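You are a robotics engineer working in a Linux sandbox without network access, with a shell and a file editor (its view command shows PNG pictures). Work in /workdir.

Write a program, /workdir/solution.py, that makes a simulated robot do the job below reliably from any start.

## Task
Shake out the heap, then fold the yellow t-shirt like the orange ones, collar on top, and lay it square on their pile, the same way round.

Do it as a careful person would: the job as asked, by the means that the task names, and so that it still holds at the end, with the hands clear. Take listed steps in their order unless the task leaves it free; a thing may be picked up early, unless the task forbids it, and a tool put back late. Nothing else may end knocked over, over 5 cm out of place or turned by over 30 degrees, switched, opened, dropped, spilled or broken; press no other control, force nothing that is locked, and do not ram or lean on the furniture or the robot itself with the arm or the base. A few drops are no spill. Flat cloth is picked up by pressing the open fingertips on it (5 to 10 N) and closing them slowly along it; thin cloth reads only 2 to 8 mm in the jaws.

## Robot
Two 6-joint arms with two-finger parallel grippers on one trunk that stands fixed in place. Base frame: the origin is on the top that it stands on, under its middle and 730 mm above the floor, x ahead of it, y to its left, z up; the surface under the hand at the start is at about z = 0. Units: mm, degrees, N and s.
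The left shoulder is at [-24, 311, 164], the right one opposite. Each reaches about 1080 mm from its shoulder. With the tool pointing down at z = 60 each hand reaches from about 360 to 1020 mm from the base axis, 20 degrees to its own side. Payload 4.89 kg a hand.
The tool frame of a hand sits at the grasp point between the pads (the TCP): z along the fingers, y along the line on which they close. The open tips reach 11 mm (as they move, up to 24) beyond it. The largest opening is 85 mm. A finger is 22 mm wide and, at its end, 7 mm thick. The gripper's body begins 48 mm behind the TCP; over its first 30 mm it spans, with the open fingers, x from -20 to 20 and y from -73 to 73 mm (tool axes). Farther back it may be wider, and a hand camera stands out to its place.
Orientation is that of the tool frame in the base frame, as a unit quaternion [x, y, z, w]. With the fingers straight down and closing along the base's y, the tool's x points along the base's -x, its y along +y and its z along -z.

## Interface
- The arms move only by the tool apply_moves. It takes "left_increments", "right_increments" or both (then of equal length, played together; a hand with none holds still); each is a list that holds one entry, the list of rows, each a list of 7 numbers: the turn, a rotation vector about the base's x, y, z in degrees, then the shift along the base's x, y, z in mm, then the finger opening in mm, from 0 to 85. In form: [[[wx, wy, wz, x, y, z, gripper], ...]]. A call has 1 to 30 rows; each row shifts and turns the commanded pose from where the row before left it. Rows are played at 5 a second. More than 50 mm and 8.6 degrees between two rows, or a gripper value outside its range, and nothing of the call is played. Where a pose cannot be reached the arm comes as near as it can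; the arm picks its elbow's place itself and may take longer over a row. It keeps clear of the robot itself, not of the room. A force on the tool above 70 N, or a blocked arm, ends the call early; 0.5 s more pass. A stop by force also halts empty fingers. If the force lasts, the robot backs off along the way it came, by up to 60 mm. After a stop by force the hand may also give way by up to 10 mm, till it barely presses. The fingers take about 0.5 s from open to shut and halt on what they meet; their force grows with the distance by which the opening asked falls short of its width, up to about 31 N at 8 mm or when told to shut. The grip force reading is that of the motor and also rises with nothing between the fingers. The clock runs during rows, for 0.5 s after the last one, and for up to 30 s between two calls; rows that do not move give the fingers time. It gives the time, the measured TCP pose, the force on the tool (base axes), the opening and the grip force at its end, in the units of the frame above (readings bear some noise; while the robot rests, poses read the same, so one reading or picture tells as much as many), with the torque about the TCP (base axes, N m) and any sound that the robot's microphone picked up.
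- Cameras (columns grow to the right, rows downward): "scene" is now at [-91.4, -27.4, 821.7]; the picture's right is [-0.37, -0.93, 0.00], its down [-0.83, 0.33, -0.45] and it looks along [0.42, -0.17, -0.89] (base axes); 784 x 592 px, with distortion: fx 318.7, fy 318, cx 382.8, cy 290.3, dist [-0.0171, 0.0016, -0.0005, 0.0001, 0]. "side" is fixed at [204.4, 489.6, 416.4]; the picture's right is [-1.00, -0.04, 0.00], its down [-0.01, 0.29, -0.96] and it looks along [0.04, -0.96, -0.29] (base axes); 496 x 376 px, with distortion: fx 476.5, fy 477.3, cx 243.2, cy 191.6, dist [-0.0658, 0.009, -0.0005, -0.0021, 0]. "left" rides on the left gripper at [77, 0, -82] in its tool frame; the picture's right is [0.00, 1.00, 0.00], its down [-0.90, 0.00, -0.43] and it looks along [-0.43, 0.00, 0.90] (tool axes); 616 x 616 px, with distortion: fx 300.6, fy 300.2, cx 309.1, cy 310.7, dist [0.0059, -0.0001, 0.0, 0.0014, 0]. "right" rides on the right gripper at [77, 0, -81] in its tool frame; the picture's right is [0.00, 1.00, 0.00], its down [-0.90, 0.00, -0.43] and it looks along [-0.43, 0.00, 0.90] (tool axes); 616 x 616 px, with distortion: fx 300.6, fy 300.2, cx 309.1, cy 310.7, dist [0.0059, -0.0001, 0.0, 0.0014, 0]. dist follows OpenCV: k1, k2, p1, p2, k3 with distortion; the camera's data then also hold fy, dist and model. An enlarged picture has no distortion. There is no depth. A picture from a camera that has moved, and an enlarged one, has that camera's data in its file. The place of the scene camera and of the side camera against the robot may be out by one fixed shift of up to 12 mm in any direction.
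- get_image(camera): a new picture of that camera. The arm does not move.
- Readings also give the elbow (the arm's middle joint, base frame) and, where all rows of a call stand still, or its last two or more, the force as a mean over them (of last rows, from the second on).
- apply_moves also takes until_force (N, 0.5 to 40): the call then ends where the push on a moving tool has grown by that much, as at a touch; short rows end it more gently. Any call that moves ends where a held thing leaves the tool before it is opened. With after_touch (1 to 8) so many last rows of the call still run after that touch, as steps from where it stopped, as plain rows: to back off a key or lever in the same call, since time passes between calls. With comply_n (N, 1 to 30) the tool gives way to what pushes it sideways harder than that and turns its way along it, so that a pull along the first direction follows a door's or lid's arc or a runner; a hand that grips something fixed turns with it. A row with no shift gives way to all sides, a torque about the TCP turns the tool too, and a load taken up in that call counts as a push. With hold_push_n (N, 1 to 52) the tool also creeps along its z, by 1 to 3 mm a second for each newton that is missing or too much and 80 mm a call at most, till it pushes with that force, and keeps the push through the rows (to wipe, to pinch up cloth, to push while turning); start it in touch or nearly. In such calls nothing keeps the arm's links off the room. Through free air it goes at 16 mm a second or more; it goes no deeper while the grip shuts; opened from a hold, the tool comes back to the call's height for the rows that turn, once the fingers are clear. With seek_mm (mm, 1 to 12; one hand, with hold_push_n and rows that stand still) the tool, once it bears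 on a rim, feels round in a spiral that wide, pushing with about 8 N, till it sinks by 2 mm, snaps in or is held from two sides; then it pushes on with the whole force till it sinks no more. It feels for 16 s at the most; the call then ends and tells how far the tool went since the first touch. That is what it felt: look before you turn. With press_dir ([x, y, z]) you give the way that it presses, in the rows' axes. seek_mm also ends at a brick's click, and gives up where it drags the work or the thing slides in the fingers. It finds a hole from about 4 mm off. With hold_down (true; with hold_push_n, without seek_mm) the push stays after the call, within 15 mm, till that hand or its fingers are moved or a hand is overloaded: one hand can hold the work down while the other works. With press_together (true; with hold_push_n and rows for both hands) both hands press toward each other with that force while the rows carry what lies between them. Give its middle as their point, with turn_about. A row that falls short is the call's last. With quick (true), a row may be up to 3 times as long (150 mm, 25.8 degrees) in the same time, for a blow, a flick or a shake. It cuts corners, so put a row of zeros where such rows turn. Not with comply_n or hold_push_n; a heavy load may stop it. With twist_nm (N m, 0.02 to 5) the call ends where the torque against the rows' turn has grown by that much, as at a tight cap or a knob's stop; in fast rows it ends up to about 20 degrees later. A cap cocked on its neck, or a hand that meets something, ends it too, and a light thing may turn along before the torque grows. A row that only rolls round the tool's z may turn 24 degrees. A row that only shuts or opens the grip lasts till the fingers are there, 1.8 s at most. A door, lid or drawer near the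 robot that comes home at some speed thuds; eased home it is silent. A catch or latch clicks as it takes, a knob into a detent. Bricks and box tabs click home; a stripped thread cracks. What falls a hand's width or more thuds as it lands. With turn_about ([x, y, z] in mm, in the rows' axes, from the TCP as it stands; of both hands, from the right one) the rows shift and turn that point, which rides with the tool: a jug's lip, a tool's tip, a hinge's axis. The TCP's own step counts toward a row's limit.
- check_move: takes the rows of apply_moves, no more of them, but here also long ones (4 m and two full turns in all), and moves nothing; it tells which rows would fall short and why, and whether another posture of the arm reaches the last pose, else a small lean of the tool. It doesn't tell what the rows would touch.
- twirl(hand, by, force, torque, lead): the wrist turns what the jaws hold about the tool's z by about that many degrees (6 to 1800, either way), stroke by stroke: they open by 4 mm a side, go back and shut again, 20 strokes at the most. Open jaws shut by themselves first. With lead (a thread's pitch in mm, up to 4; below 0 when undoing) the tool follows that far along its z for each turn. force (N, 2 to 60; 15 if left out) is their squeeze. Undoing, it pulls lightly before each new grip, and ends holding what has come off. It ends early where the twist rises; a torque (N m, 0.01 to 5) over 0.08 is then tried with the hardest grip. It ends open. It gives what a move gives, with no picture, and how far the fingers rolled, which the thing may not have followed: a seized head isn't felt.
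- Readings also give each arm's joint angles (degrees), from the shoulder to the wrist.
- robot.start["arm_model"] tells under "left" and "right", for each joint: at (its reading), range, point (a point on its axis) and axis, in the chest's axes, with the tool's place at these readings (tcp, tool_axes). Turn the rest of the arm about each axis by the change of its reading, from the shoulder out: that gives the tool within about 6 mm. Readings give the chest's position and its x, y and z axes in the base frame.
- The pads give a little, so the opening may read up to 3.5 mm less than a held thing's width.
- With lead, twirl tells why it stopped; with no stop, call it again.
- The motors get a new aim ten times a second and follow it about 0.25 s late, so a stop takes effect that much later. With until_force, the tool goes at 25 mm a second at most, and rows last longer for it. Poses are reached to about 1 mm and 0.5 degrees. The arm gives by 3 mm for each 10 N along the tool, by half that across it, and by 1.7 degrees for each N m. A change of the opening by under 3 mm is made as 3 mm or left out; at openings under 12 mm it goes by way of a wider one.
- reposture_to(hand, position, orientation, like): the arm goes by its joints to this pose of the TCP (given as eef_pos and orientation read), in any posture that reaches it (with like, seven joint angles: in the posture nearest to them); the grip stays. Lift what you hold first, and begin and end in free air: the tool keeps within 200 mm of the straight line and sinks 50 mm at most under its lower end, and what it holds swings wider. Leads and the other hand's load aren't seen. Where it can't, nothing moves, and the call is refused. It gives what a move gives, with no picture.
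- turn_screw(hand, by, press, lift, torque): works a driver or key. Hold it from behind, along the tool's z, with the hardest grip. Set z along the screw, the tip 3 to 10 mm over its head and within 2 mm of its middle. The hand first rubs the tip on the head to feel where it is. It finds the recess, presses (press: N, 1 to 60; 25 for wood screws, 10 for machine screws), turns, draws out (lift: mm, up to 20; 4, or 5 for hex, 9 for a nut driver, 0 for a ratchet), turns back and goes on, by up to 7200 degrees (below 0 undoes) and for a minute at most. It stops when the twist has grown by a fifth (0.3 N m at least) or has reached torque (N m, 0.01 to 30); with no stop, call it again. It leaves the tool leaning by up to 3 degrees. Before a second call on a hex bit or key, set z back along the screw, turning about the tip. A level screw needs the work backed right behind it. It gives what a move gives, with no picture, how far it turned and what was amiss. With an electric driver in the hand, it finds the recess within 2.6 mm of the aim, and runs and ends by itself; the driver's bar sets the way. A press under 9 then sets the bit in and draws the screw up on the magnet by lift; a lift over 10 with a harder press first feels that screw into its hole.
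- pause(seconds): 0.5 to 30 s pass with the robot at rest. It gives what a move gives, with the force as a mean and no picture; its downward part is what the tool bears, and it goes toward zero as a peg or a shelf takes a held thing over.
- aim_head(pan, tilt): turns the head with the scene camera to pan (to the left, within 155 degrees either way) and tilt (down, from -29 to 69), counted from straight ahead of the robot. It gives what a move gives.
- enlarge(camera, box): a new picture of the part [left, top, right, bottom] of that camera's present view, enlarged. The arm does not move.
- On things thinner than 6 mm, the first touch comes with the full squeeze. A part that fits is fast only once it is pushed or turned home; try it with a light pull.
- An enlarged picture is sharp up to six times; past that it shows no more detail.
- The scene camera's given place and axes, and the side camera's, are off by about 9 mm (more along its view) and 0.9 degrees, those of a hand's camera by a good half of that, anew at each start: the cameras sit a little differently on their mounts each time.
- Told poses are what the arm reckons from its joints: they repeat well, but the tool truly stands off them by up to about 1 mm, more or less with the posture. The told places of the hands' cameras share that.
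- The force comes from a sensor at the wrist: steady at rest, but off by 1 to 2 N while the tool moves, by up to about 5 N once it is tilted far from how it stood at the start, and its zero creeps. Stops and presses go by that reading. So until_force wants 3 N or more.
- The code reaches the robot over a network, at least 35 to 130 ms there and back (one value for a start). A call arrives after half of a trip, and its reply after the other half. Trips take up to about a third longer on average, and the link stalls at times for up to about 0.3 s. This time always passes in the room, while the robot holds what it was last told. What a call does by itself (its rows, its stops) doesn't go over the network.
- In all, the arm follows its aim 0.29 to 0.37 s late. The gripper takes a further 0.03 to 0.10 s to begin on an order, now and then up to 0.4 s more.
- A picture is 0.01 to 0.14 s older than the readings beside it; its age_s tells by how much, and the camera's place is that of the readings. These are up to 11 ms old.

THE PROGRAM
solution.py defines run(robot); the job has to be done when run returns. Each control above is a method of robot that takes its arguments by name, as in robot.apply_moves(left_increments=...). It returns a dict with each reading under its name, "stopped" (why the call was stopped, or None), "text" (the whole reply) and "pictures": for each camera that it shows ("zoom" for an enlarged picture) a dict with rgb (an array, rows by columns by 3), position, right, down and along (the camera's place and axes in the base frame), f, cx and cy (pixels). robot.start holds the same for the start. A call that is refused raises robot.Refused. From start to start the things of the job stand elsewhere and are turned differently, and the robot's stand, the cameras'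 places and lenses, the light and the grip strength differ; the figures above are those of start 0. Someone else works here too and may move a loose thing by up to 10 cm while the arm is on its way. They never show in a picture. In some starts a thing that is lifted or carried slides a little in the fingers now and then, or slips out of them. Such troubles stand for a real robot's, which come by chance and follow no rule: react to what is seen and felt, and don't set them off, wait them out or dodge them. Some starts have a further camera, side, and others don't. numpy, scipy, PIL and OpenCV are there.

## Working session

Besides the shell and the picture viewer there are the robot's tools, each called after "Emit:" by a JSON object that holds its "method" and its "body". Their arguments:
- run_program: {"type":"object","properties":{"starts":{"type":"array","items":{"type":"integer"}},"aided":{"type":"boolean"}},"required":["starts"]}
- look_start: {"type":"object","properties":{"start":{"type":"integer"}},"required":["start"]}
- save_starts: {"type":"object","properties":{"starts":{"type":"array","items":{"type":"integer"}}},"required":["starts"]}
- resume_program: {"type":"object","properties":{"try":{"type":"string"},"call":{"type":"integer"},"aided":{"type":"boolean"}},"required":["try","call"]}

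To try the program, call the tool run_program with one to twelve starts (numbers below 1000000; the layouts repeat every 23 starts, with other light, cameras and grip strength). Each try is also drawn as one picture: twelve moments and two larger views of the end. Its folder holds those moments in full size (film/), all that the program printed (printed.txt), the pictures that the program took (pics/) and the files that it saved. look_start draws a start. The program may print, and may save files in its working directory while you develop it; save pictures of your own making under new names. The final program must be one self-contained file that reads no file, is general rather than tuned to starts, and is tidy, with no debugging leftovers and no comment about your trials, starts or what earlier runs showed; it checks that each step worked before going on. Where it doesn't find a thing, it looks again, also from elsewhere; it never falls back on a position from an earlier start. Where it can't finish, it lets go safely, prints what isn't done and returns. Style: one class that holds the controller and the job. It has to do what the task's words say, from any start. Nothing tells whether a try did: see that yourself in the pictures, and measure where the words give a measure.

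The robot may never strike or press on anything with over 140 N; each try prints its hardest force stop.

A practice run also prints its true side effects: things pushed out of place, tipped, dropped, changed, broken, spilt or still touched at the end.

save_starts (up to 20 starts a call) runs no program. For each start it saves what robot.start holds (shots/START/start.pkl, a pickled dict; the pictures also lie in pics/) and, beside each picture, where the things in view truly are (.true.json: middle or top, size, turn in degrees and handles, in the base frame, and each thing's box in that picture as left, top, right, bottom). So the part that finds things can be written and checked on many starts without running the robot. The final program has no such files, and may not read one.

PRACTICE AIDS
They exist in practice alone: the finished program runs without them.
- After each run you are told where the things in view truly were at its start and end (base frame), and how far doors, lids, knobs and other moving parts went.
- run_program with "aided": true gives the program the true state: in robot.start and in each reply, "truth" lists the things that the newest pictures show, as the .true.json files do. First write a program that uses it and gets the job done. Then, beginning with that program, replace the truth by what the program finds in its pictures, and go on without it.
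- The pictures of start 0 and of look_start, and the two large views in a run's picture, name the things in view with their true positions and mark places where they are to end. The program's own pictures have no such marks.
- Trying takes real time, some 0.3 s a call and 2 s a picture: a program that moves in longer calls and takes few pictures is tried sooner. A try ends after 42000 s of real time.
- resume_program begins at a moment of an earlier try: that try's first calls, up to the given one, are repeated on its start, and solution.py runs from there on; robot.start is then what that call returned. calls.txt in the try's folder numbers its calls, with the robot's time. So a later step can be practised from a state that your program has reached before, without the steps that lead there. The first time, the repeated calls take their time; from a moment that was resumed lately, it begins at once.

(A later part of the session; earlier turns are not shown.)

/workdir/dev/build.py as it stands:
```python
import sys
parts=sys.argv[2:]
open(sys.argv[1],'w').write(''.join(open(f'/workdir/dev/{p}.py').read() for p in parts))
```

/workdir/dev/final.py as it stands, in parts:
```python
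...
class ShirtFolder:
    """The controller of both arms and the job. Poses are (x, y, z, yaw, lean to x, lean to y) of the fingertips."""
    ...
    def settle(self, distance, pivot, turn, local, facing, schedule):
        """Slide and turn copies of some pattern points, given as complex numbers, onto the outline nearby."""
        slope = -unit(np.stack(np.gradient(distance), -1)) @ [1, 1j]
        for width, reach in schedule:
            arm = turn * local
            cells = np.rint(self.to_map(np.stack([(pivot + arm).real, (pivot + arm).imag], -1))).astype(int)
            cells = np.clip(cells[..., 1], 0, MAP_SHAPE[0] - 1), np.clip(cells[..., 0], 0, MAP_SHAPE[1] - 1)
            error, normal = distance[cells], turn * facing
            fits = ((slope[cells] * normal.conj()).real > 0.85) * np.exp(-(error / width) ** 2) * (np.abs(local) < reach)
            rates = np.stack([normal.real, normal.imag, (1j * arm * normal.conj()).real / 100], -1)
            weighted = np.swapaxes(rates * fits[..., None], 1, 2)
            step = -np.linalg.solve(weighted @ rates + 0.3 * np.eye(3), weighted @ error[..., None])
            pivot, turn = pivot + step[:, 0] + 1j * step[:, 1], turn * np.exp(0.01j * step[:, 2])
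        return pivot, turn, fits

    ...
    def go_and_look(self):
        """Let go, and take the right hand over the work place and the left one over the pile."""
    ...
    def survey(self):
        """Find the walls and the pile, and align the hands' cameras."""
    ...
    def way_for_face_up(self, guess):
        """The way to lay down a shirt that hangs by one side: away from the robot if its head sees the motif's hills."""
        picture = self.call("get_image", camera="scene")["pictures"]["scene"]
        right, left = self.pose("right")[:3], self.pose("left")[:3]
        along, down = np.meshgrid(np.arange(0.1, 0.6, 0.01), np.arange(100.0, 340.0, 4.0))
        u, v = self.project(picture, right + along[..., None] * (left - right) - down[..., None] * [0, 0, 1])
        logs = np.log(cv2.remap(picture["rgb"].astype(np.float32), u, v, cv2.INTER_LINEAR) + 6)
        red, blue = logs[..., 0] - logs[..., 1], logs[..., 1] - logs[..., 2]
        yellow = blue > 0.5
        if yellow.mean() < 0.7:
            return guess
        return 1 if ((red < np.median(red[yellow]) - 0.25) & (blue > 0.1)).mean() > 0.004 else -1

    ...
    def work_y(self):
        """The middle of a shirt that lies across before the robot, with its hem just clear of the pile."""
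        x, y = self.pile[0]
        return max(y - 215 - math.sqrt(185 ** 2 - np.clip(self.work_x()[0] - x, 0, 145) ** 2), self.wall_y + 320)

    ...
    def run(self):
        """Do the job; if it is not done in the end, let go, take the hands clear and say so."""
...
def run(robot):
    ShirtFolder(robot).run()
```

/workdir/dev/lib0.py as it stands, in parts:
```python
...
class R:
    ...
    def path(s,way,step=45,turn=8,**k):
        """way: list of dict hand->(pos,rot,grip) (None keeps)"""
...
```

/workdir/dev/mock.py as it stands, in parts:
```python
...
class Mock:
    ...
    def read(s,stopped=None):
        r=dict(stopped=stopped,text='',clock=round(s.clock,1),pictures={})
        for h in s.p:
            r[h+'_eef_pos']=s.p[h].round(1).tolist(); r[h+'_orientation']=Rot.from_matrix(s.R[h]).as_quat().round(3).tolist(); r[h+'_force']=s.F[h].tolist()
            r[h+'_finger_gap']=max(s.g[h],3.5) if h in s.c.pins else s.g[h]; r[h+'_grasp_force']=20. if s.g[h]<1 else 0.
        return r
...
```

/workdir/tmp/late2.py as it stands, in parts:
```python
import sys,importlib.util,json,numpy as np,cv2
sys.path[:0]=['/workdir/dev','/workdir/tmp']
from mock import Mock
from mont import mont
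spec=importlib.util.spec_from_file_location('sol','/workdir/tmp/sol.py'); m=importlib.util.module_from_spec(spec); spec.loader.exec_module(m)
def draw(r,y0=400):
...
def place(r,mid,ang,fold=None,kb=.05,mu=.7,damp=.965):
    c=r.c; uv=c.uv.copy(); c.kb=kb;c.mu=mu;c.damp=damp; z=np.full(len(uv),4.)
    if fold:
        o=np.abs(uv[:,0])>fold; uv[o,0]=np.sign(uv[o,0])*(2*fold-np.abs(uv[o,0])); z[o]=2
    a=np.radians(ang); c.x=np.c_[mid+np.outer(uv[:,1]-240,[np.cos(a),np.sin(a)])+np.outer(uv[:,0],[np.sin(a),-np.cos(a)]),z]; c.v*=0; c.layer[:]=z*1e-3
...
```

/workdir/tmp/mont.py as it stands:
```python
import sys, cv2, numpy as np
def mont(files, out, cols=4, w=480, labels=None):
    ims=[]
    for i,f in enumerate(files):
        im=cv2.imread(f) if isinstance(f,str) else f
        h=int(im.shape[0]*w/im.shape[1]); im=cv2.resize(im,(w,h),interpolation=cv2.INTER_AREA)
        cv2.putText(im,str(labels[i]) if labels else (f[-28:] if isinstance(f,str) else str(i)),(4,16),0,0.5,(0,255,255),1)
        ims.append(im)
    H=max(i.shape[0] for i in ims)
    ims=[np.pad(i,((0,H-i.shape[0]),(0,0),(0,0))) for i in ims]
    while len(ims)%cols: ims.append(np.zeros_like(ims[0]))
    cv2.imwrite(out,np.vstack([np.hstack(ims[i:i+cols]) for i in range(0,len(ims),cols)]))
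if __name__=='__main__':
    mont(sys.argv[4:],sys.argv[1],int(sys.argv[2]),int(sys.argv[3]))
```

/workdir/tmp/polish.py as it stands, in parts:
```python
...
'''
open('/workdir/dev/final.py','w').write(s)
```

```bash
cd /workdir; python3 - <<'E'
f='dev/final.py'; s=open(f).read()
def sub(old,new):
    global s
    assert s.count(old)==1,old; s=s.replace(old,new)
sub('''            fits = ((slope[cells] * normal.conj()).real > 0.85) * np.exp(-(error / width) ** 2) * (np.abs(local) < reach)
''','''            parallel = (slope[cells] * normal.conj()).real > 0.85
            fits = parallel * np.exp(-(error / width) ** 2) * (np.abs(local) < reach)
''')
sub('''"""The way to lay down a shirt that hangs by one side: away from the robot if its head sees the motif's hills."""''','''"""The way to lay down a shirt that hangs by one side: away from the robot if the motif's hills face it."""''')
open(f,'w').write(s)
E
python3 dev/build.py tmp/sol.py head ctl survey match job log ids e12
cat > tmp/same.py <<'E'
import sys,importlib.util,numpy as np,hashlib,io,contextlib,warnings
warnings.simplefilter('error')
sys.path[:0]=['/workdir/dev','/workdir/tmp']
from mock import Mock
from late2 import place
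def load(p):
    spec=importlib.util.spec_from_file_location('x',p); m=importlib.util.module_from_spec(spec); spec.loader.exec_module(m); return m
A,B=load('/workdir/tmp/sol.py'),load('/workdir/dev/final.py')
A.ShirtFolder.note=lambda *a:None
def go(m,start,mode):
    r=Mock(start,aided=False); calls=[]; am=r.apply_moves
    def rec(**k): calls.append(repr(k)); return am(**k)
    r.apply_moves=rec; m.TIME_LIMIT=70.; out=io.StringIO()
    with contextlib.redirect_stdout(out):
        f=m.ShirtFolder(r)
        if mode!='heap':
            f.survey(); f.go_and_look()
            if mode=='flat': place(r,np.array([r.wx-290,f.work_y()]),-90)
            else: place(r,np.array([r.wx-np.clip(r.wx-420,80,115)-106,f.work_y()]),-90,104 if mode=='strip' else 85); f.stage=m.STRIP
        f.run()
    return calls,out.getvalue()
for s in sys.argv[1:]:
    for mode in('heap','flat','strip','narrow'):
        a,_=go(A,int(s),mode); b,o=go(B,int(s),mode); print(s,mode,len(a),len(b),'SAME' if a==b else 'DIFFERENT',repr(o[-170:]))
E
cd tmp; (OMP_NUM_THREADS=1 python3 same.py 27 > a.txt 2>&1 & OMP_NUM_THREADS=1 python3 same.py 35 > b.txt 2>&1; wait); cat a.txt b.txt
```

```text
Exception ignored in: <_io.FileIO name='/workdir/shots/27/start.pkl' mode='rb' closefd=True>
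Traceback (most recent call last):
  File "/workdir/dev/mock.py", line 62, in __init__
    s.start=pickle.load(open(f'/workdir/shots/{start}/start.pkl','rb')); st=s.start
ResourceWarning: unclosed file <_io.BufferedReader name='/workdir/shots/27/start.pkl'>
Exception ignored in: <_io.FileIO name='/workdir/dev/layouts.json' mode='rb' closefd=True>
Traceback (most recent call last):
  File "/workdir/dev/mock.py", line 63, in __init__
    s.L=json.load(open('/workdir/dev/layouts.json'))[str(start%23)]
ResourceWarning: unclosed file <_io.TextIOWrapper name='/workdir/dev/layouts.json' mode='r' encoding='UTF-8'>
Exception ignored in: <_io.FileIO name='/workdir/shots/27/start.pkl' mode='rb' closefd=True>
Traceback (most recent call last):
  File "/workdir/dev/mock.py", line 62, in __init__
    s.start=pickle.load(open(f'/workdir/shots/{start}/start.pkl','rb')); st=s.start
ResourceWarning: unclosed file <_io.BufferedReader name='/workdir/shots/27/start.pkl'>
Exception ignored in: <_io.FileIO name='/workdir/dev/layouts.json' mode='rb' closefd=True>
Traceback (most recent call last):
  File "/workdir/dev/mock.py", line 63, in __init__
    s.L=json.load(open('/workdir/dev/layouts.json'))[str(start%23)]
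ResourceWarning: unclosed file <_io.TextIOWrapper name='/workdir/dev/layouts.json' mode='r' encoding='UTF-8'>
Exception ignored in: <_io.FileIO name='/workdir/shots/27/start.pkl' mode='rb' closefd=True>
Traceback (most recent call last):
  File "/workdir/dev/mock.py", line 62, in __init__
    s.start=pickle.load(open(f'/workdir/shots/{start}/start.pkl','rb')); st=s.start
ResourceWarning: unclosed file <_io.BufferedReader name='/workdir/shots/27/start.pkl'>
Exception ignored in: <_io.FileIO name='/workdir/dev/layouts.json' mode='rb' closefd=True>
Traceback (most recent call last):
  File "/workdir/dev/mock.py", line 63, in __init__
    s.L=json.load(open('/workdir/dev/layouts.json'))[str(start%23)]
ResourceWarning: unclosed file <_io.TextIOWrapper name='/workdir/dev/layouts.json' mode='r' encoding='UTF-8'>
Exception ignored in: <_io.FileIO name='/workdir/shots/27/start.pkl' mode='rb' closefd=True>
Traceback (most recent call last):
  File "/workdir/dev/mock.py", line 62, in __init__
    s.start=pickle.load(open(f'/workdir/shots/{start}/start.pkl','rb')); st=s.start
ResourceWarning: unclosed file <_io.BufferedReader name='/workdir/shots/27/start.pkl'>
Exception ignored in: <_io.FileIO name='/workdir/dev/layouts.json' mode='rb' closefd=True>
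Traceback (most recent call last):
  File "/workdir/dev/mock.py", line 63, in __init__
    s.L=json.load(open('/workdir/dev/layouts.json'))[str(start%23)]
ResourceWarning: unclosed file <_io.TextIOWrapper name='/workdir/dev/layouts.json' mode='r' encoding='UTF-8'>
Exception ignored in: <_io.FileIO name='/workdir/shots/27/start.pkl' mode='rb' closefd=True>
Traceback (most recent call last):
  File "/workdir/dev/mock.py", line 62, in __init__
    s.start=pickle.load(open(f'/workdir/shots/{start}/start.pkl','rb')); st=s.start
ResourceWarning: unclosed file <_io.BufferedReader name='/workdir/shots/27/start.pkl'>
Exception ignored in: <_io.FileIO name='/workdir/dev/layouts.json' mode='rb' closefd=True>
Traceback (most recent call last):
  File "/workdir/dev/mock.py", line 63, in __init__
    s.L=json.load(open('/workdir/dev/layouts.json'))[str(start%23)]
ResourceWarning: unclosed file <_io.TextIOWrapper name='/workdir/dev/layouts.json' mode='r' encoding='UTF-8'>
Exception ignored in: <_io.FileIO name='/workdir/shots/27/start.pkl' mode='rb' closefd=True>
Traceback (most recent call last):
  File "/workdir/dev/mock.py", line 62, in __init__
    s.start=pickle.load(open(f'/workdir/shots/{start}/start.pkl','rb')); st=s.start
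ResourceWarning: unclosed file <_io.BufferedReader name='/workdir/shots/27/start.pkl'>
Exception ignored in: <_io.FileIO name='/workdir/dev/layouts.json' mode='rb' closefd=True>
Traceback (most recent call last):
  File "/workdir/dev/mock.py", line 63, in __init__
    s.L=json.load(open('/workdir/dev/layouts.json'))[str(start%23)]
ResourceWarning: unclosed file <_io.TextIOWrapper name='/workdir/dev/layouts.json' mode='r' encoding='UTF-8'>
Exception ignored in: <_io.FileIO name='/workdir/shots/27/start.pkl' mode='rb' closefd=True>
Traceback (most recent call last):
  File "/workdir/dev/mock.py", line 62, in __init__
    s.start=pickle.load(open(f'/workdir/shots/{start}/start.pkl','rb')); st=s.start
ResourceWarning: unclosed file <_io.BufferedReader name='/workdir/shots/27/start.pkl'>
Exception ignored in: <_io.FileIO name='/workdir/dev/layouts.json' mode='rb' closefd=True>
Traceback (most recent call last):
  File "/workdir/dev/mock.py", line 63, in __init__
    s.L=json.load(open('/workdir/dev/layouts.json'))[str(start%23)]
ResourceWarning: unclosed file <_io.TextIOWrapper name='/workdir/dev/layouts.json' mode='r' encoding='UTF-8'>
Exception ignored in: <_io.FileIO name='/workdir/shots/27/start.pkl' mode='rb' closefd=True>
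Traceback (most recent call last):
  File "/workdir/dev/mock.py", line 62, in __init__
    s.start=pickle.load(open(f'/workdir/shots/{start}/start.pkl','rb')); st=s.start
ResourceWarning: unclosed file <_io.BufferedReader name='/workdir/shots/27/start.pkl'>
Exception ignored in: <_io.FileIO name='/workdir/dev/layouts.json' mode='rb' closefd=True>
Traceback (most recent call last):
  File "/workdir/dev/mock.py", line 63, in __init__
    s.L=json.load(open('/workdir/dev/layouts.json'))[str(start%23)]
ResourceWarning: unclosed file <_io.TextIOWrapper name='/workdir/dev/layouts.json' mode='r' encoding='UTF-8'>
27 heap 49 49 SAME 'no cloth.\nGoing on from a fresh look: the right hand holds no cloth.\nNot done: the yellow t-shirt does not lie neatly folded on the pile (the right hand holds no cloth).\n'
27 flat 51 51 SAME 'Not done: the yellow t-shirt does not lie neatly folded on the pile (the time has run out).\n'
27 strip 52 52 SAME 'a fresh look: the shirt does not lie square on the pile.\nNot done: the yellow t-shirt does not lie neatly folded on the pile (the shirt does not lie square on the pile).\n'
27 narrow 53 53 SAME 'Going on from a fresh look: the shirt stays tangled.\nNot done: the yellow t-shirt does not lie neatly folded on the pile (the shirt stays tangled).\n'
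Exception ignored in: <_io.FileIO name='/workdir/shots/35/start.pkl' mode='rb' closefd=True>
Traceback (most recent call last):
  File "/workdir/dev/mock.py", line 62, in __init__
    s.start=pickle.load(open(f'/workdir/shots/{start}/start.pkl','rb')); st=s.start
ResourceWarning: unclosed file <_io.BufferedReader name='/workdir/shots/35/start.pkl'>
Exception ignored in: <_io.FileIO name='/workdir/dev/layouts.json' mode='rb' closefd=True>
Traceback (most recent call last):
  File "/workdir/dev/mock.py", line 63, in __init__
    s.L=json.load(open('/workdir/dev/layouts.json'))[str(start%23)]
ResourceWarning: unclosed file <_io.TextIOWrapper name='/workdir/dev/layouts.json' mode='r' encoding='UTF-8'>
Exception ignored in: <_io.FileIO name='/workdir/shots/35/start.pkl' mode='rb' closefd=True>
Traceback (most recent call last):
  File "/workdir/dev/mock.py", line 62, in __init__
    s.start=pickle.load(open(f'/workdir/shots/{start}/start.pkl','rb')); st=s.start
ResourceWarning: unclosed file <_io.BufferedReader name='/workdir/shots/35/start.pkl'>
Exception ignored in: <_io.FileIO name='/workdir/dev/layouts.json' mode='rb' closefd=True>
Traceback (most recent call last):
  File "/workdir/dev/mock.py", line 63, in __init__
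    s.L=json.load(open('/workdir/dev/layouts.json'))[str(start%23)]
ResourceWarning: unclosed file <_io.TextIOWrapper name='/workdir/dev/layouts.json' mode='r' encoding='UTF-8'>
Exception ignored in: <_io.FileIO name='/workdir/shots/35/start.pkl' mode='rb' closefd=True>
Traceback (most recent call last):
  File "/workdir/dev/mock.py", line 62, in __init__
    s.start=pickle.load(open(f'/workdir/shots/{start}/start.pkl','rb')); st=s.start
ResourceWarning: unclosed file <_io.BufferedReader name='/workdir/shots/35/start.pkl'>
Exception ignored in: <_io.FileIO name='/workdir/dev/layouts.json' mode='rb' closefd=True>
Traceback (most recent call last):
  File "/workdir/dev/mock.py", line 63, in __init__
    s.L=json.load(open('/workdir/dev/layouts.json'))[str(start%23)]
ResourceWarning: unclosed file <_io.TextIOWrapper name='/workdir/dev/layouts.json' mode='r' encoding='UTF-8'>
Exception ignored in: <_io.FileIO name='/workdir/shots/35/start.pkl' mode='rb' closefd=True>
Traceback (most recent call last):
  File "/workdir/dev/mock.py", line 62, in __init__
    s.start=pickle.load(open(f'/workdir/shots/{start}/start.pkl','rb')); st=s.start
ResourceWarning: unclosed file <_io.BufferedReader name='/workdir/shots/35/start.pkl'>
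Exception ignored in: <_io.FileIO name='/workdir/dev/layouts.json' mode='rb' closefd=True>
Traceback (most recent call last):
  File "/workdir/dev/mock.py", line 63, in __init__
    s.L=json.load(open('/workdir/dev/layouts.json'))[str(start%23)]
ResourceWarning: unclosed file <_io.TextIOWrapper name='/workdir/dev/layouts.json' mode='r' encoding='UTF-8'>
Exception ignored in: <_io.FileIO name='/workdir/shots/35/start.pkl' mode='rb' closefd=True>
Traceback (most recent call last):
  File "/workdir/dev/mock.py", line 62, in __init__
    s.start=pickle.load(open(f'/workdir/shots/{start}/start.pkl','rb')); st=s.start
ResourceWarning: unclosed file <_io.BufferedReader name='/workdir/shots/35/start.pkl'>
Exception ignored in: <_io.FileIO name='/workdir/dev/layouts.json' mode='rb' closefd=True>
Traceback (most recent call last):
  File "/workdir/dev/mock.py", line 63, in __init__
    s.L=json.load(open('/workdir/dev/layouts.json'))[str(start%23)]
ResourceWarning: unclosed file <_io.TextIOWrapper name='/workdir/dev/layouts.json' mode='r' encoding='UTF-8'>
Exception ignored in: <_io.FileIO name='/workdir/shots/35/start.pkl' mode='rb' closefd=True>
Traceback (most recent call last):
  File "/workdir/dev/mock.py", line 62, in __init__
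    s.start=pickle.load(open(f'/workdir/shots/{start}/start.pkl','rb')); st=s.start
ResourceWarning: unclosed file <_io.BufferedReader name='/workdir/shots/35/start.pkl'>
Exception ignored in: <_io.FileIO name='/workdir/dev/layouts.json' mode='rb' closefd=True>
Traceback (most recent call last):
  File "/workdir/dev/mock.py", line 63, in __init__
    s.L=json.load(open('/workdir/dev/layouts.json'))[str(start%23)]
ResourceWarning: unclosed file <_io.TextIOWrapper name='/workdir/dev/layouts.json' mode='r' encoding='UTF-8'>
Exception ignored in: <_io.FileIO name='/workdir/shots/35/start.pkl' mode='rb' closefd=True>
Traceback (most recent call last):
  File "/workdir/dev/mock.py", line 62, in __init__
    s.start=pickle.load(open(f'/workdir/shots/{start}/start.pkl','rb')); st=s.start
ResourceWarning: unclosed file <_io.BufferedReader name='/workdir/shots/35/start.pkl'>
Exception ignored in: <_io.FileIO name='/workdir/dev/layouts.json' mode='rb' closefd=True>
Traceback (most recent call last):
  File "/workdir/dev/mock.py", line 63, in __init__
    s.L=json.load(open('/workdir/dev/layouts.json'))[str(start%23)]
ResourceWarning: unclosed file <_io.TextIOWrapper name='/workdir/dev/layouts.json' mode='r' encoding='UTF-8'>
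Exception ignored in: <_io.FileIO name='/workdir/shots/35/start.pkl' mode='rb' closefd=True>
Traceback (most recent call last):
  File "/workdir/dev/mock.py", line 62, in __init__
    s.start=pickle.load(open(f'/workdir/shots/{start}/start.pkl','rb')); st=s.start
ResourceWarning: unclosed file <_io.BufferedReader name='/workdir/shots/35/start.pkl'>
Exception ignored in: <_io.FileIO name='/workdir/dev/layouts.json' mode='rb' closefd=True>
Traceback (most recent call last):
  File "/workdir/dev/mock.py", line 63, in __init__
    s.L=json.load(open('/workdir/dev/layouts.json'))[str(start%23)]
ResourceWarning: unclosed file <_io.TextIOWrapper name='/workdir/dev/layouts.json' mode='r' encoding='UTF-8'>
35 heap 42 42 SAME 'no cloth.\nGoing on from a fresh look: the right hand holds no cloth.\nNot done: the yellow t-shirt does not lie neatly folded on the pile (the right hand holds no cloth).\n'
35 flat 51 51 SAME 'Going on from a fresh look: the shirt stays tangled.\nNot done: the yellow t-shirt does not lie neatly folded on the pile (the shirt stays tangled).\n'
35 strip 52 52 SAME 'a fresh look: the shirt does not lie square on the pile.\nNot done: the yellow t-shirt does not lie neatly folded on the pile (the shirt does not lie square on the pile).\n'
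35 narrow 60 60 SAME 'Going on from a fresh look: the shirt stays tangled.\nNot done: the yellow t-shirt does not lie neatly folded on the pile (the shirt stays tangled).\n'
```

```bash
cd /workdir; sed -n 1,75p dev/final.py; tail -75 dev/final.py
```

```text
"""Shake out the yellow t-shirt, fold it like the orange ones and lay it on their pile.

Each step begins with a look from above and does what the shirt needs next:
  1. A heap is shaken by one tip after another and laid out by two opposite ends.
  2. A shirt that lies partly open is taken by one side, shaken and laid down face up.
  3. A shirt that lies face up is taken on one fold line and laid down with both sides folded under.
  4. That strip is lifted by its waist, so that it folds in half, and laid on the pile.
A fold that does not measure up is opened and made again.
"""
import contextlib
import itertools
import math
from collections import namedtuple

import cv2
import numpy as np
from scipy import ndimage
from scipy.spatial.transform import Rotation

HANDS = ("left", "right")
SIDE = {"left": 1, "right": -1}
OTHER = {"left": "right", "right": "left"}
DOWN = np.diag([-1.0, 1.0, -1.0])   # tool axes with the fingers down, closing along y
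ROW_TIME = 0.2
OPENING = 40.0                      # of the fingers for a pinch, mm
TIP = 24.0                          # shut fingertips beyond the TCP, mm

# Arm dimensions, mm.
UPPER_ARM, FOREARM, WRIST_SIDE, WRIST_AHEAD, WRIST_TO_TCP = 425.0, 392.0, 134.0, 100.0, 242.0
ROLL = 158.0                        # the last joint is kept within so many degrees of its middle

# Top view of the table: base-frame place of its first pixel, mm per pixel, size.
MAP_X, MAP_Y, MAP_STEP, MAP_SHAPE = 760.0, 620.0, 2.0, (480, 720)

# The flat shirt, mm: across from its middle line and along from the hem. Half of the outline and its corners.
PATTERN = np.array([(0, 0), (168, 0), (175, 286), (216, 266), (279, 352), (220, 400), (156, 436),
                    (74, 468), (60, 481), (0, 471)], float)
CORNERS = {"hem": (PATTERN[1], (0.7, -0.7)), "sleeve": (PATTERN[4], (1.0, 0.1))}     # place and way out
SUN, SUN_RADIUS = 340.0, 30.0       # the white disc of the motif, on the middle line
COLLAR, LENGTH = PATTERN[8]         # a tip of the collar
UPPER_SLEEVE = 195.0                # from the middle line to where a side is held for laying the shirt out
INSET = 18.0                        # a pinch lies this far inside a corner
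HEM, REACH = PATTERN[1, 0], PATTERN[:, 0].max()    # from the middle line to a hem corner and to a sleeve's tip
PLEAT, WAIST_PLEAT = 18.0, 28.0     # this much cloth stands up between the fingers; in the wide pinch at the waist

TAPER = 18.0                        # the hem end is folded this much narrower, so that it stays under the shoulders
WAIST_INSET = 42.0                  # the pinches at the waist lie this far inside the folded sides

PILE_TOP = 47.0
PILE_RIM = np.array([10.0, 8.0])    # the pile's rounded ends and sides reach this far beyond the box that is fitted
PILE_SKEW = 2.5                     # that box is turned by so many degrees from the top shirt's middle line
LOOSE, STRIP, PACKET = 4.0, 9.0, PILE_TOP + 13      # the stages of the shirt, by the height of its outline
TIME_LIMIT, REDO_LIMIT = 750.0, 450.0               # s; after the second, a shirt on the pile is left there
MOST_SETBACKS = 15

# Where to pinch, the yaws that the hand may have there (the best first), the way out to the cloth's edge,
# the hand's turn to come and the tilts it may have.
Grasp = namedtuple("Grasp", "place yaws out turn tilts", defaults=(np.zeros(2), 0.0, range(-50, 51, 10)))
# Both hands level: the middle and the heading of the line from the right one to the left one, its length and height;
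# the speed and least number of rows on the way there; how much the hands should lean inward and forward.
Bar = namedtuple("Bar", "middle line span z speed rows inward forward", defaults=(400.0, 1, 0.0, 0.0))
# Masks of the shirt and of its motif in the top view, and the place of the motif's sun if all of it shows.
Shirt = namedtuple("Shirt", "mask motif sun")
# A shoulder in the right hand and the hem in the left; whether on the fold line; toward which x the sleeve will hang.
Hold = namedtuple("Hold", "grasps on_line way")
# The box round a folded shirt, with the heading of its collar end; what juts out of its ends and sides;
# how far the collar is from its middle line.
Box = namedtuple("Box", "middle angle size jutting collar")


class Trouble(Exception):
    """A step did not work out; the job goes on from a fresh look."""


class NoWay(Trouble):
            place = np.array([self.wall_x - 130, self.wall_y + 410])
            self.carry([Bar(middle, line, span - 10, 350), Bar(place - [130, 0], 90.0, span - 10, 350),
                        Bar(place, 90.0, span - 10, 30)])
        elif held:
            hand, other = held[0], OTHER[held[0]]
            self.move(**{other: self.withdrawal(other) + [self.aside(other)]})
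            self.move(**{hand: [stop(z=520), stop((self.wall_x - 170, self.wall_y + 620)),
                                stop((self.wall_x - 150, self.wall_y + 380), 40)]})

    def next_step(self):
        """Look at the shirt and do what it needs next; tell whether it has been laid on the pile."""
        self.go_and_look()
        if self.stage == LOOSE:
            with contextlib.suppress(Trouble):
                self.keep_pile(self.photograph("left"))
        shirt = self.search(lambda picture: self.find_shirt(picture, self.stage), "right", "left")
        self.repeats += 1
        strip = self.measure(shirt, -90.0) if self.stage == STRIP and self.repeats < 3 else None
        if strip and self.is_neat(strip):
            self.stack(strip)
            return True
        self.stage = LOOSE
        if strip and strip.size[0] > 400:
            self.unfold(shirt.mask, strip)
            return False
        match = self.match_pattern(shirt)
        hold = self.side_hold(shirt, match) if match and match["score"] > 380 and self.repeats < 5 else None
        if hold is None:
            self.repeats = 0
            self.shake_out(shirt.mask, match)
            return False
        origin, axes = match["frame"]
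        face_up = (np.linalg.norm(self.map_xy[shirt.motif] - origin - 325 * axes[1], axis=1) < 90).sum() > 25
        self.pinch(hold.grasps)
        if hold.on_line:
            self.fold_sides(hold.way)
            self.repeats = 0
        else:
            self.spread(self.work_y(), 560, lambda: self.way_for_face_up(hold.way if face_up else -hold.way))
        return False

    def work(self):
        """Do the job; tell what is not done, if anything."""
        undone = "the time has run out"
        while self.state["clock"] < TIME_LIMIT and self.setbacks < MOST_SETBACKS:
            stacked = False
            try:
                if self.pile is None:
                    self.survey()
                stacked = self.next_step()
                if stacked:
                    self.check_pile()
                    return None
            except Trouble as trouble:
                undone = str(trouble)
                self.setbacks += 1
                if stacked and self.state["clock"] > REDO_LIMIT:
                    break
                print(f"Going on from a fresh look: {trouble}.")
                with contextlib.suppress(Trouble):
                    self.set_down()
        return undone

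    def run(self):
        """Do the job; if it is not done in the end, let go, take the hands clear and say so."""
        undone = self.work()
        if undone:
            if self.pile:
                with contextlib.suppress(Trouble):
                    self.go_and_look()
            print(f"Not done: the yellow t-shirt does not lie neatly folded on the pile ({undone}).")


def run(robot):
    ShirtFolder(robot).run()
```

```bash
cd /workdir; cp dev/final.py solution.py; cp dev/final.py dev/final_022.py; python3 -c "print([n%23 for n in [1013,2050,3111,4147,5071,6085,7006,8066,9012,10026,11085,12033]])"
```

```text
[1, 3, 6, 7, 11, 13, 14, 16, 19, 21, 22, 4]
```

Emit:
{"method": "run_program", "body": {"starts": [1013,2050,3111,4147,5071,6085,7006,8066,9012,10026,11085,12033]}}

```text
start 1013: the program ran to its end; ended at 321 s after 113 calls; force stops 0; side effects: none; picture: runs/022_start1013/film.png
truly, at the start (base frame, mm): yellow t-shirt middle [113.0, -169.0, 35.0], its own corners (two of the hem, then the upper outer ends) [[109.0, -250.0, 2.0], [90.0, -174.0, 1.0], [211.0, -152.0, 1.0], [40.0, -230.0, 3.0]], the middle of its top edge [166.0, -78.0, 2.0], 17% lying open; blue shorts middle [352.0, 283.0, 33.0], its own corners (two of the hem, then the upper outer ends) [[404.0, 274.0, 1.0], [399.0, 391.0, 1.0], [291.0, 406.0, 3.0], [264.0, 256.0, 3.0]], the middle of its top edge [335.0, 361.0, 1.0], 18% lying open
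truly, at the end (base frame, mm): yellow t-shirt middle [60.0, 188.0, 62.0], its own corners (two of the hem, then the upper outer ends) [[176.0, 217.0, 57.0], [158.0, 147.0, 59.0], [113.0, 178.0, 64.0], [108.0, 129.0, 75.0]], the middle of its top edge [181.0, 183.0, 49.0], 26% lying open; folded orange t-shirt middle [68.0, 198.0, 37.0], turned -92.0 degrees; folded orange t-shirt middle [66.0, 188.0, 16.0], turned -95.0 degrees

start 2050: the program ran to its end; ended at 521 s after 180 calls; force stops 0; side effects: none; picture: runs/022_start2050/film.png
truly, at the start (base frame, mm): yellow t-shirt middle [263.0, -119.0, 35.0], its own corners (two of the hem, then the upper outer ends) [[259.0, -200.0, 2.0], [240.0, -124.0, 1.0], [361.0, -102.0, 1.0], [190.0, -180.0, 3.0]], the middle of its top edge [316.0, -28.0, 2.0], 17% lying open
truly, at the end (base frame, mm): yellow t-shirt middle [229.0, 189.0, 61.0], its own corners (two of the hem, then the upper outer ends) [[335.0, 242.0, 66.0], [345.0, 109.0, 57.0], [278.0, 234.0, 77.0], [290.0, 169.0, 53.0]], the middle of its top edge [349.0, 179.0, 49.0], 27% lying open; folded orange t-shirt middle [232.0, 190.0, 37.0], turned -90.0 degrees; folded orange t-shirt middle [230.0, 181.0, 16.0], turned -92.0 degrees
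Going on from a fresh look: the shirt does not lie square on the pile.
Not done: the yellow t-shirt does not lie neatly folded on the pile (the shirt on the pile is not folded neatly).

start 3111: the program ran to its end; ended at 335 s after 132 calls; force stops 0; side effects: none; picture: runs/022_start3111/film.png
truly, at the start (base frame, mm): yellow t-shirt middle [283.0, -137.0, 35.0], its own corners (two of the hem, then the upper outer ends) [[288.0, -56.0, 2.0], [306.0, -132.0, 1.0], [185.0, -153.0, 1.0], [356.0, -76.0, 3.0]], the middle of its top edge [230.0, -228.0, 2.0], 17% lying open; folded orange t-shirt middle [193.0, 220.0, 37.0], turned -90.0 degrees; folded orange t-shirt middle [190.0, 212.0, 16.0], turned -92.0 degrees
truly, at the end (base frame, mm): yellow t-shirt middle [184.0, 218.0, 60.0], its own corners (two of the hem, then the upper outer ends) [[298.0, 281.0, 62.0], [302.0, 205.0, 57.0], [236.0, 254.0, 60.0], [232.0, 178.0, 64.0]], the middle of its top edge [302.0, 217.0, 58.0], 27% lying open; folded orange t-shirt middle [193.0, 220.0, 37.0], turned -90.0 degrees; folded orange t-shirt middle [190.0, 212.0, 16.0], turned -92.0 degrees
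Going on from a fresh look: the shirt on the pile is not folded neatly.

start 4147: the program ran to its end; ended at 164 s after 67 calls; force stops 0; side effects: none; picture: runs/022_start4147/film.png
truly, at the start (base frame, mm): yellow t-shirt middle [263.0, -119.0, 35.0], its own corners (two of the hem, then the upper outer ends) [[259.0, -200.0, 2.0], [240.0, -124.0, 1.0], [361.0, -102.0, 1.0], [190.0, -180.0, 3.0]], the middle of its top edge [316.0, -28.0, 2.0], 17% lying open; blue shorts middle [502.0, 333.0, 33.0], its own corners (two of the hem, then the upper outer ends) [[554.0, 324.0, 1.0], [549.0, 441.0, 1.0], [441.0, 456.0, 3.0], [414.0, 306.0, 3.0]], the middle of its top edge [485.0, 411.0, 1.0], 18% lying open
truly, at the end (base frame, mm): yellow t-shirt middle [204.0, 161.0, 61.0], its own corners (two of the hem, then the upper outer ends) [[319.0, 235.0, 62.0], [304.0, 159.0, 56.0], [273.0, 209.0, 61.0], [245.0, 157.0, 59.0]], the middle of its top edge [319.0, 169.0, 55.0], 26% lying open; folded orange t-shirt middle [207.0, 169.0, 37.0], turned -87.0 degrees; folded orange t-shirt middle [206.0, 162.0, 16.0], turned -90.0 degrees

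start 5071: the program ran to its end; ended at 209 s after 81 calls; force stops 0; side effects: none; picture: runs/022_start5071/film.png
truly, at the start (base frame, mm): yellow t-shirt middle [233.0, -187.0, 35.0], its own corners (two of the hem, then the upper outer ends) [[238.0, -106.0, 2.0], [256.0, -182.0, 1.0], [135.0, -204.0, 1.0], [306.0, -126.0, 3.0]], the middle of its top edge [180.0, -278.0, 2.0], 17% lying open; blue shorts middle [452.0, 283.0, 33.0], its own corners (two of the hem, then the upper outer ends) [[504.0, 274.0, 1.0], [499.0, 391.0, 1.0], [391.0, 406.0, 3.0], [364.0, 256.0, 3.0]], the middle of its top edge [435.0, 361.0, 1.0], 18% lying open
truly, at the end (base frame, mm): yellow t-shirt middle [130.0, 207.0, 59.0], its own corners (two of the hem, then the upper outer ends) [[232.0, 342.0, 34.0], [245.0, 208.0, 58.0], [183.0, 251.0, 56.0], [166.0, 164.0, 62.0]], the middle of its top edge [245.0, 207.0, 62.0], 27% lying open; folded orange t-shirt middle [140.0, 208.0, 37.0], turned -86.0 degrees; folded orange t-shirt middle [141.0, 202.0, 16.0], turned -89.0 degrees

start 6085: the program ran to its end; ended at 324 s after 128 calls; force stops 0; side effects: none; picture: runs/022_start6085/film.png
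truly, at the start (base frame, mm): yellow t-shirt middle [233.0, -87.0, 35.0], its own corners (two of the hem, then the upper outer ends) [[238.0, -6.0, 2.0], [256.0, -82.0, 1.0], [135.0, -104.0, 1.0], [306.0, -26.0, 3.0]], the middle of its top edge [180.0, -178.0, 2.0], 17% lying open
truly, at the end (base frame, mm): yellow t-shirt middle [131.0, 206.0, 60.0], its own corners (two of the hem, then the upper outer ends) [[245.0, 258.0, 56.0], [250.0, 149.0, 56.0], [170.0, 267.0, 62.0], [172.0, 197.0, 52.0]], the middle of its top edge [250.0, 209.0, 51.0], 27% lying open; folded orange t-shirt middle [145.0, 211.0, 37.0], turned -86.0 degrees; folded orange t-shirt middle [146.0, 205.0, 16.0], turned -89.0 degrees

start 7006: the program ran to its end; ended at 232 s after 85 calls; force stops 0; side effects: none; picture: runs/022_start7006/film.png
truly, at the start (base frame, mm): yellow t-shirt middle [283.0, -137.0, 35.0], its own corners (two of the hem, then the upper outer ends) [[288.0, -56.0, 2.0], [306.0, -132.0, 1.0], [185.0, -153.0, 1.0], [356.0, -76.0, 3.0]], the middle of its top edge [230.0, -228.0, 2.0], 17% lying open; folded orange t-shirt middle [267.0, 136.0, 37.0], turned -91.0 degrees
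truly, at the end (base frame, mm): yellow t-shirt middle [258.0, 129.0, 61.0], its own corners (two of the hem, then the upper outer ends) [[378.0, 173.0, 56.0], [361.0, 109.0, 58.0], [324.0, 131.0, 56.0], [297.0, 67.0, 68.0]], the middle of its top edge [371.0, 124.0, 55.0], 25% lying open; folded orange t-shirt middle [267.0, 136.0, 37.0], turned -91.0 degrees; folded orange t-shirt middle [264.0, 126.0, 16.0], turned -94.0 degrees

start 8066: the program ran to its end; ended at 144 s after 61 calls; force stops 0; side effects: none; picture: runs/022_start8066/film.png
truly, at the start (base frame, mm): yellow t-shirt middle [283.0, -137.0, 35.0], its own corners (two of the hem, then the upper outer ends) [[288.0, -56.0, 2.0], [306.0, -132.0, 1.0], [185.0, -153.0, 1.0], [356.0, -76.0, 3.0]], the middle of its top edge [230.0, -228.0, 2.0], 17% lying open; folded orange t-shirt middle [225.0, 174.0, 37.0], turned -89.0 degrees; folded orange t-shirt middle [222.0, 166.0, 16.0], turned -92.0 degrees; laundry board middle [224.0, 167.0, 3.0], turned -91.0 degrees; blue shorts middle [502.0, 333.0, 33.0], its own corners (two of the hem, then the upper outer ends) [[554.0, 324.0, 1.0], [549.0, 441.0, 1.0], [441.0, 456.0, 3.0], [414.0, 306.0, 3.0]], the middle of its top edge [485.0, 411.0, 1.0], 18% lying open
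truly, at the end (base frame, mm): yellow t-shirt middle [217.0, 173.0, 60.0], its own corners (two of the hem, then the upper outer ends) [[321.0, 198.0, 61.0], [341.0, 123.0, 65.0], [261.0, 202.0, 60.0], [267.0, 123.0, 61.0]], the middle of its top edge [329.0, 180.0, 62.0], 27% lying open; folded orange t-shirt middle [225.0, 174.0, 37.0], turned -89.0 degrees; folded orange t-shirt middle [222.0, 166.0, 16.0], turned -92.0 degrees

start 9012: the program ran to its end; ended at 207 s after 79 calls; force stops 0; side effects: none; picture: runs/022_start9012/film.png
truly, at the start (base frame, mm): yellow t-shirt middle [233.0, -187.0, 35.0], its own corners (two of the hem, then the upper outer ends) [[238.0, -106.0, 2.0], [256.0, -182.0, 1.0], [135.0, -204.0, 1.0], [306.0, -126.0, 3.0]], the middle of its top edge [180.0, -278.0, 2.0], 17% lying open
truly, at the end (base frame, mm): yellow t-shirt middle [138.0, 214.0, 60.0], its own corners (two of the hem, then the upper outer ends) [[245.0, 228.0, 55.0], [248.0, 149.0, 60.0], [187.0, 163.0, 63.0], [207.0, 185.0, 53.0]], the middle of its top edge [260.0, 220.0, 53.0], 28% lying open; folded orange t-shirt middle [146.0, 212.0, 37.0], turned -86.0 degrees; folded orange t-shirt middle [146.0, 206.0, 16.0], turned -89.0 degrees

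start 10026: the program ran to its end; ended at 204 s after 84 calls; force stops 0; side effects: none; picture: runs/022_start10026/film.png
truly, at the start (base frame, mm): yellow t-shirt middle [213.0, -69.0, 35.0], its own corners (two of the hem, then the upper outer ends) [[209.0, -150.0, 2.0], [190.0, -74.0, 1.0], [311.0, -52.0, 1.0], [140.0, -130.0, 3.0]], the middle of its top edge [266.0, 22.0, 2.0], 17% lying open
truly, at the end (base frame, mm): yellow t-shirt middle [153.0, 201.0, 60.0], its own corners (two of the hem, then the upper outer ends) [[252.0, 244.0, 60.0], [272.0, 111.0, 55.0], [215.0, 219.0, 64.0], [198.0, 191.0, 55.0]], the middle of its top edge [274.0, 188.0, 53.0], 27% lying open; folded orange t-shirt middle [160.0, 201.0, 37.0], turned -91.0 degrees; folded orange t-shirt middle [158.0, 191.0, 16.0], turned -93.0 degrees

start 11085: the program ran to its end; ended at 234 s after 98 calls; force stops 0; side effects: none; picture: runs/022_start11085/film.png
truly, at the start (base frame, mm): yellow t-shirt middle [283.0, -87.0, 35.0], its own corners (two of the hem, then the upper outer ends) [[288.0, -6.0, 2.0], [306.0, -82.0, 1.0], [185.0, -103.0, 1.0], [356.0, -26.0, 3.0]], the middle of its top edge [230.0, -178.0, 2.0], 17% lying open; blue shorts middle [502.0, 383.0, 33.0], its own corners (two of the hem, then the upper outer ends) [[554.0, 374.0, 1.0], [549.0, 491.0, 1.0], [441.0, 506.0, 3.0], [414.0, 356.0, 3.0]], the middle of its top edge [485.0, 461.0, 1.0], 18% lying open; folded orange t-shirt middle [219.0, 180.0, 37.0], turned -81.0 degrees
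truly, at the end (base frame, mm): yellow t-shirt middle [217.0, 174.0, 60.0], its own corners (two of the hem, then the upper outer ends) [[328.0, 247.0, 56.0], [342.0, 128.0, 58.0], [276.0, 224.0, 61.0], [259.0, 171.0, 52.0]], the middle of its top edge [331.0, 186.0, 56.0], 27% lying open; folded orange t-shirt middle [219.0, 180.0, 37.0], turned -81.0 degrees; folded orange t-shirt middle [222.0, 178.0, 16.0], turned -83.0 degrees

start 12033: the program ran to its end; ended at 771 s after 270 calls; force stops 0; side effects: none; picture: runs/022_start12033/film.png
truly, at the start (base frame, mm): yellow t-shirt middle [113.0, -169.0, 35.0], its own corners (two of the hem, then the upper outer ends) [[109.0, -250.0, 2.0], [90.0, -174.0, 1.0], [211.0, -152.0, 1.0], [40.0, -230.0, 3.0]], the middle of its top edge [166.0, -78.0, 2.0], 17% lying open
truly, at the end (base frame, mm): yellow t-shirt middle [319.0, -226.0, 9.0], its own corners (two of the hem, then the upper outer ends) [[433.0, 10.0, 2.0], [188.0, 30.0, 4.0], [263.0, -355.0, 11.0], [321.0, -326.0, 3.0]], the middle of its top edge [315.0, -420.0, 2.0], 66% lying open; folded orange t-shirt middle [75.0, 197.0, 37.0], turned -91.0 degrees; folded orange t-shirt middle [73.0, 187.0, 16.0], turned -94.0 degrees
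Not done: the yellow t-shirt does not lie neatly folded on the pile (the time has run out).
```

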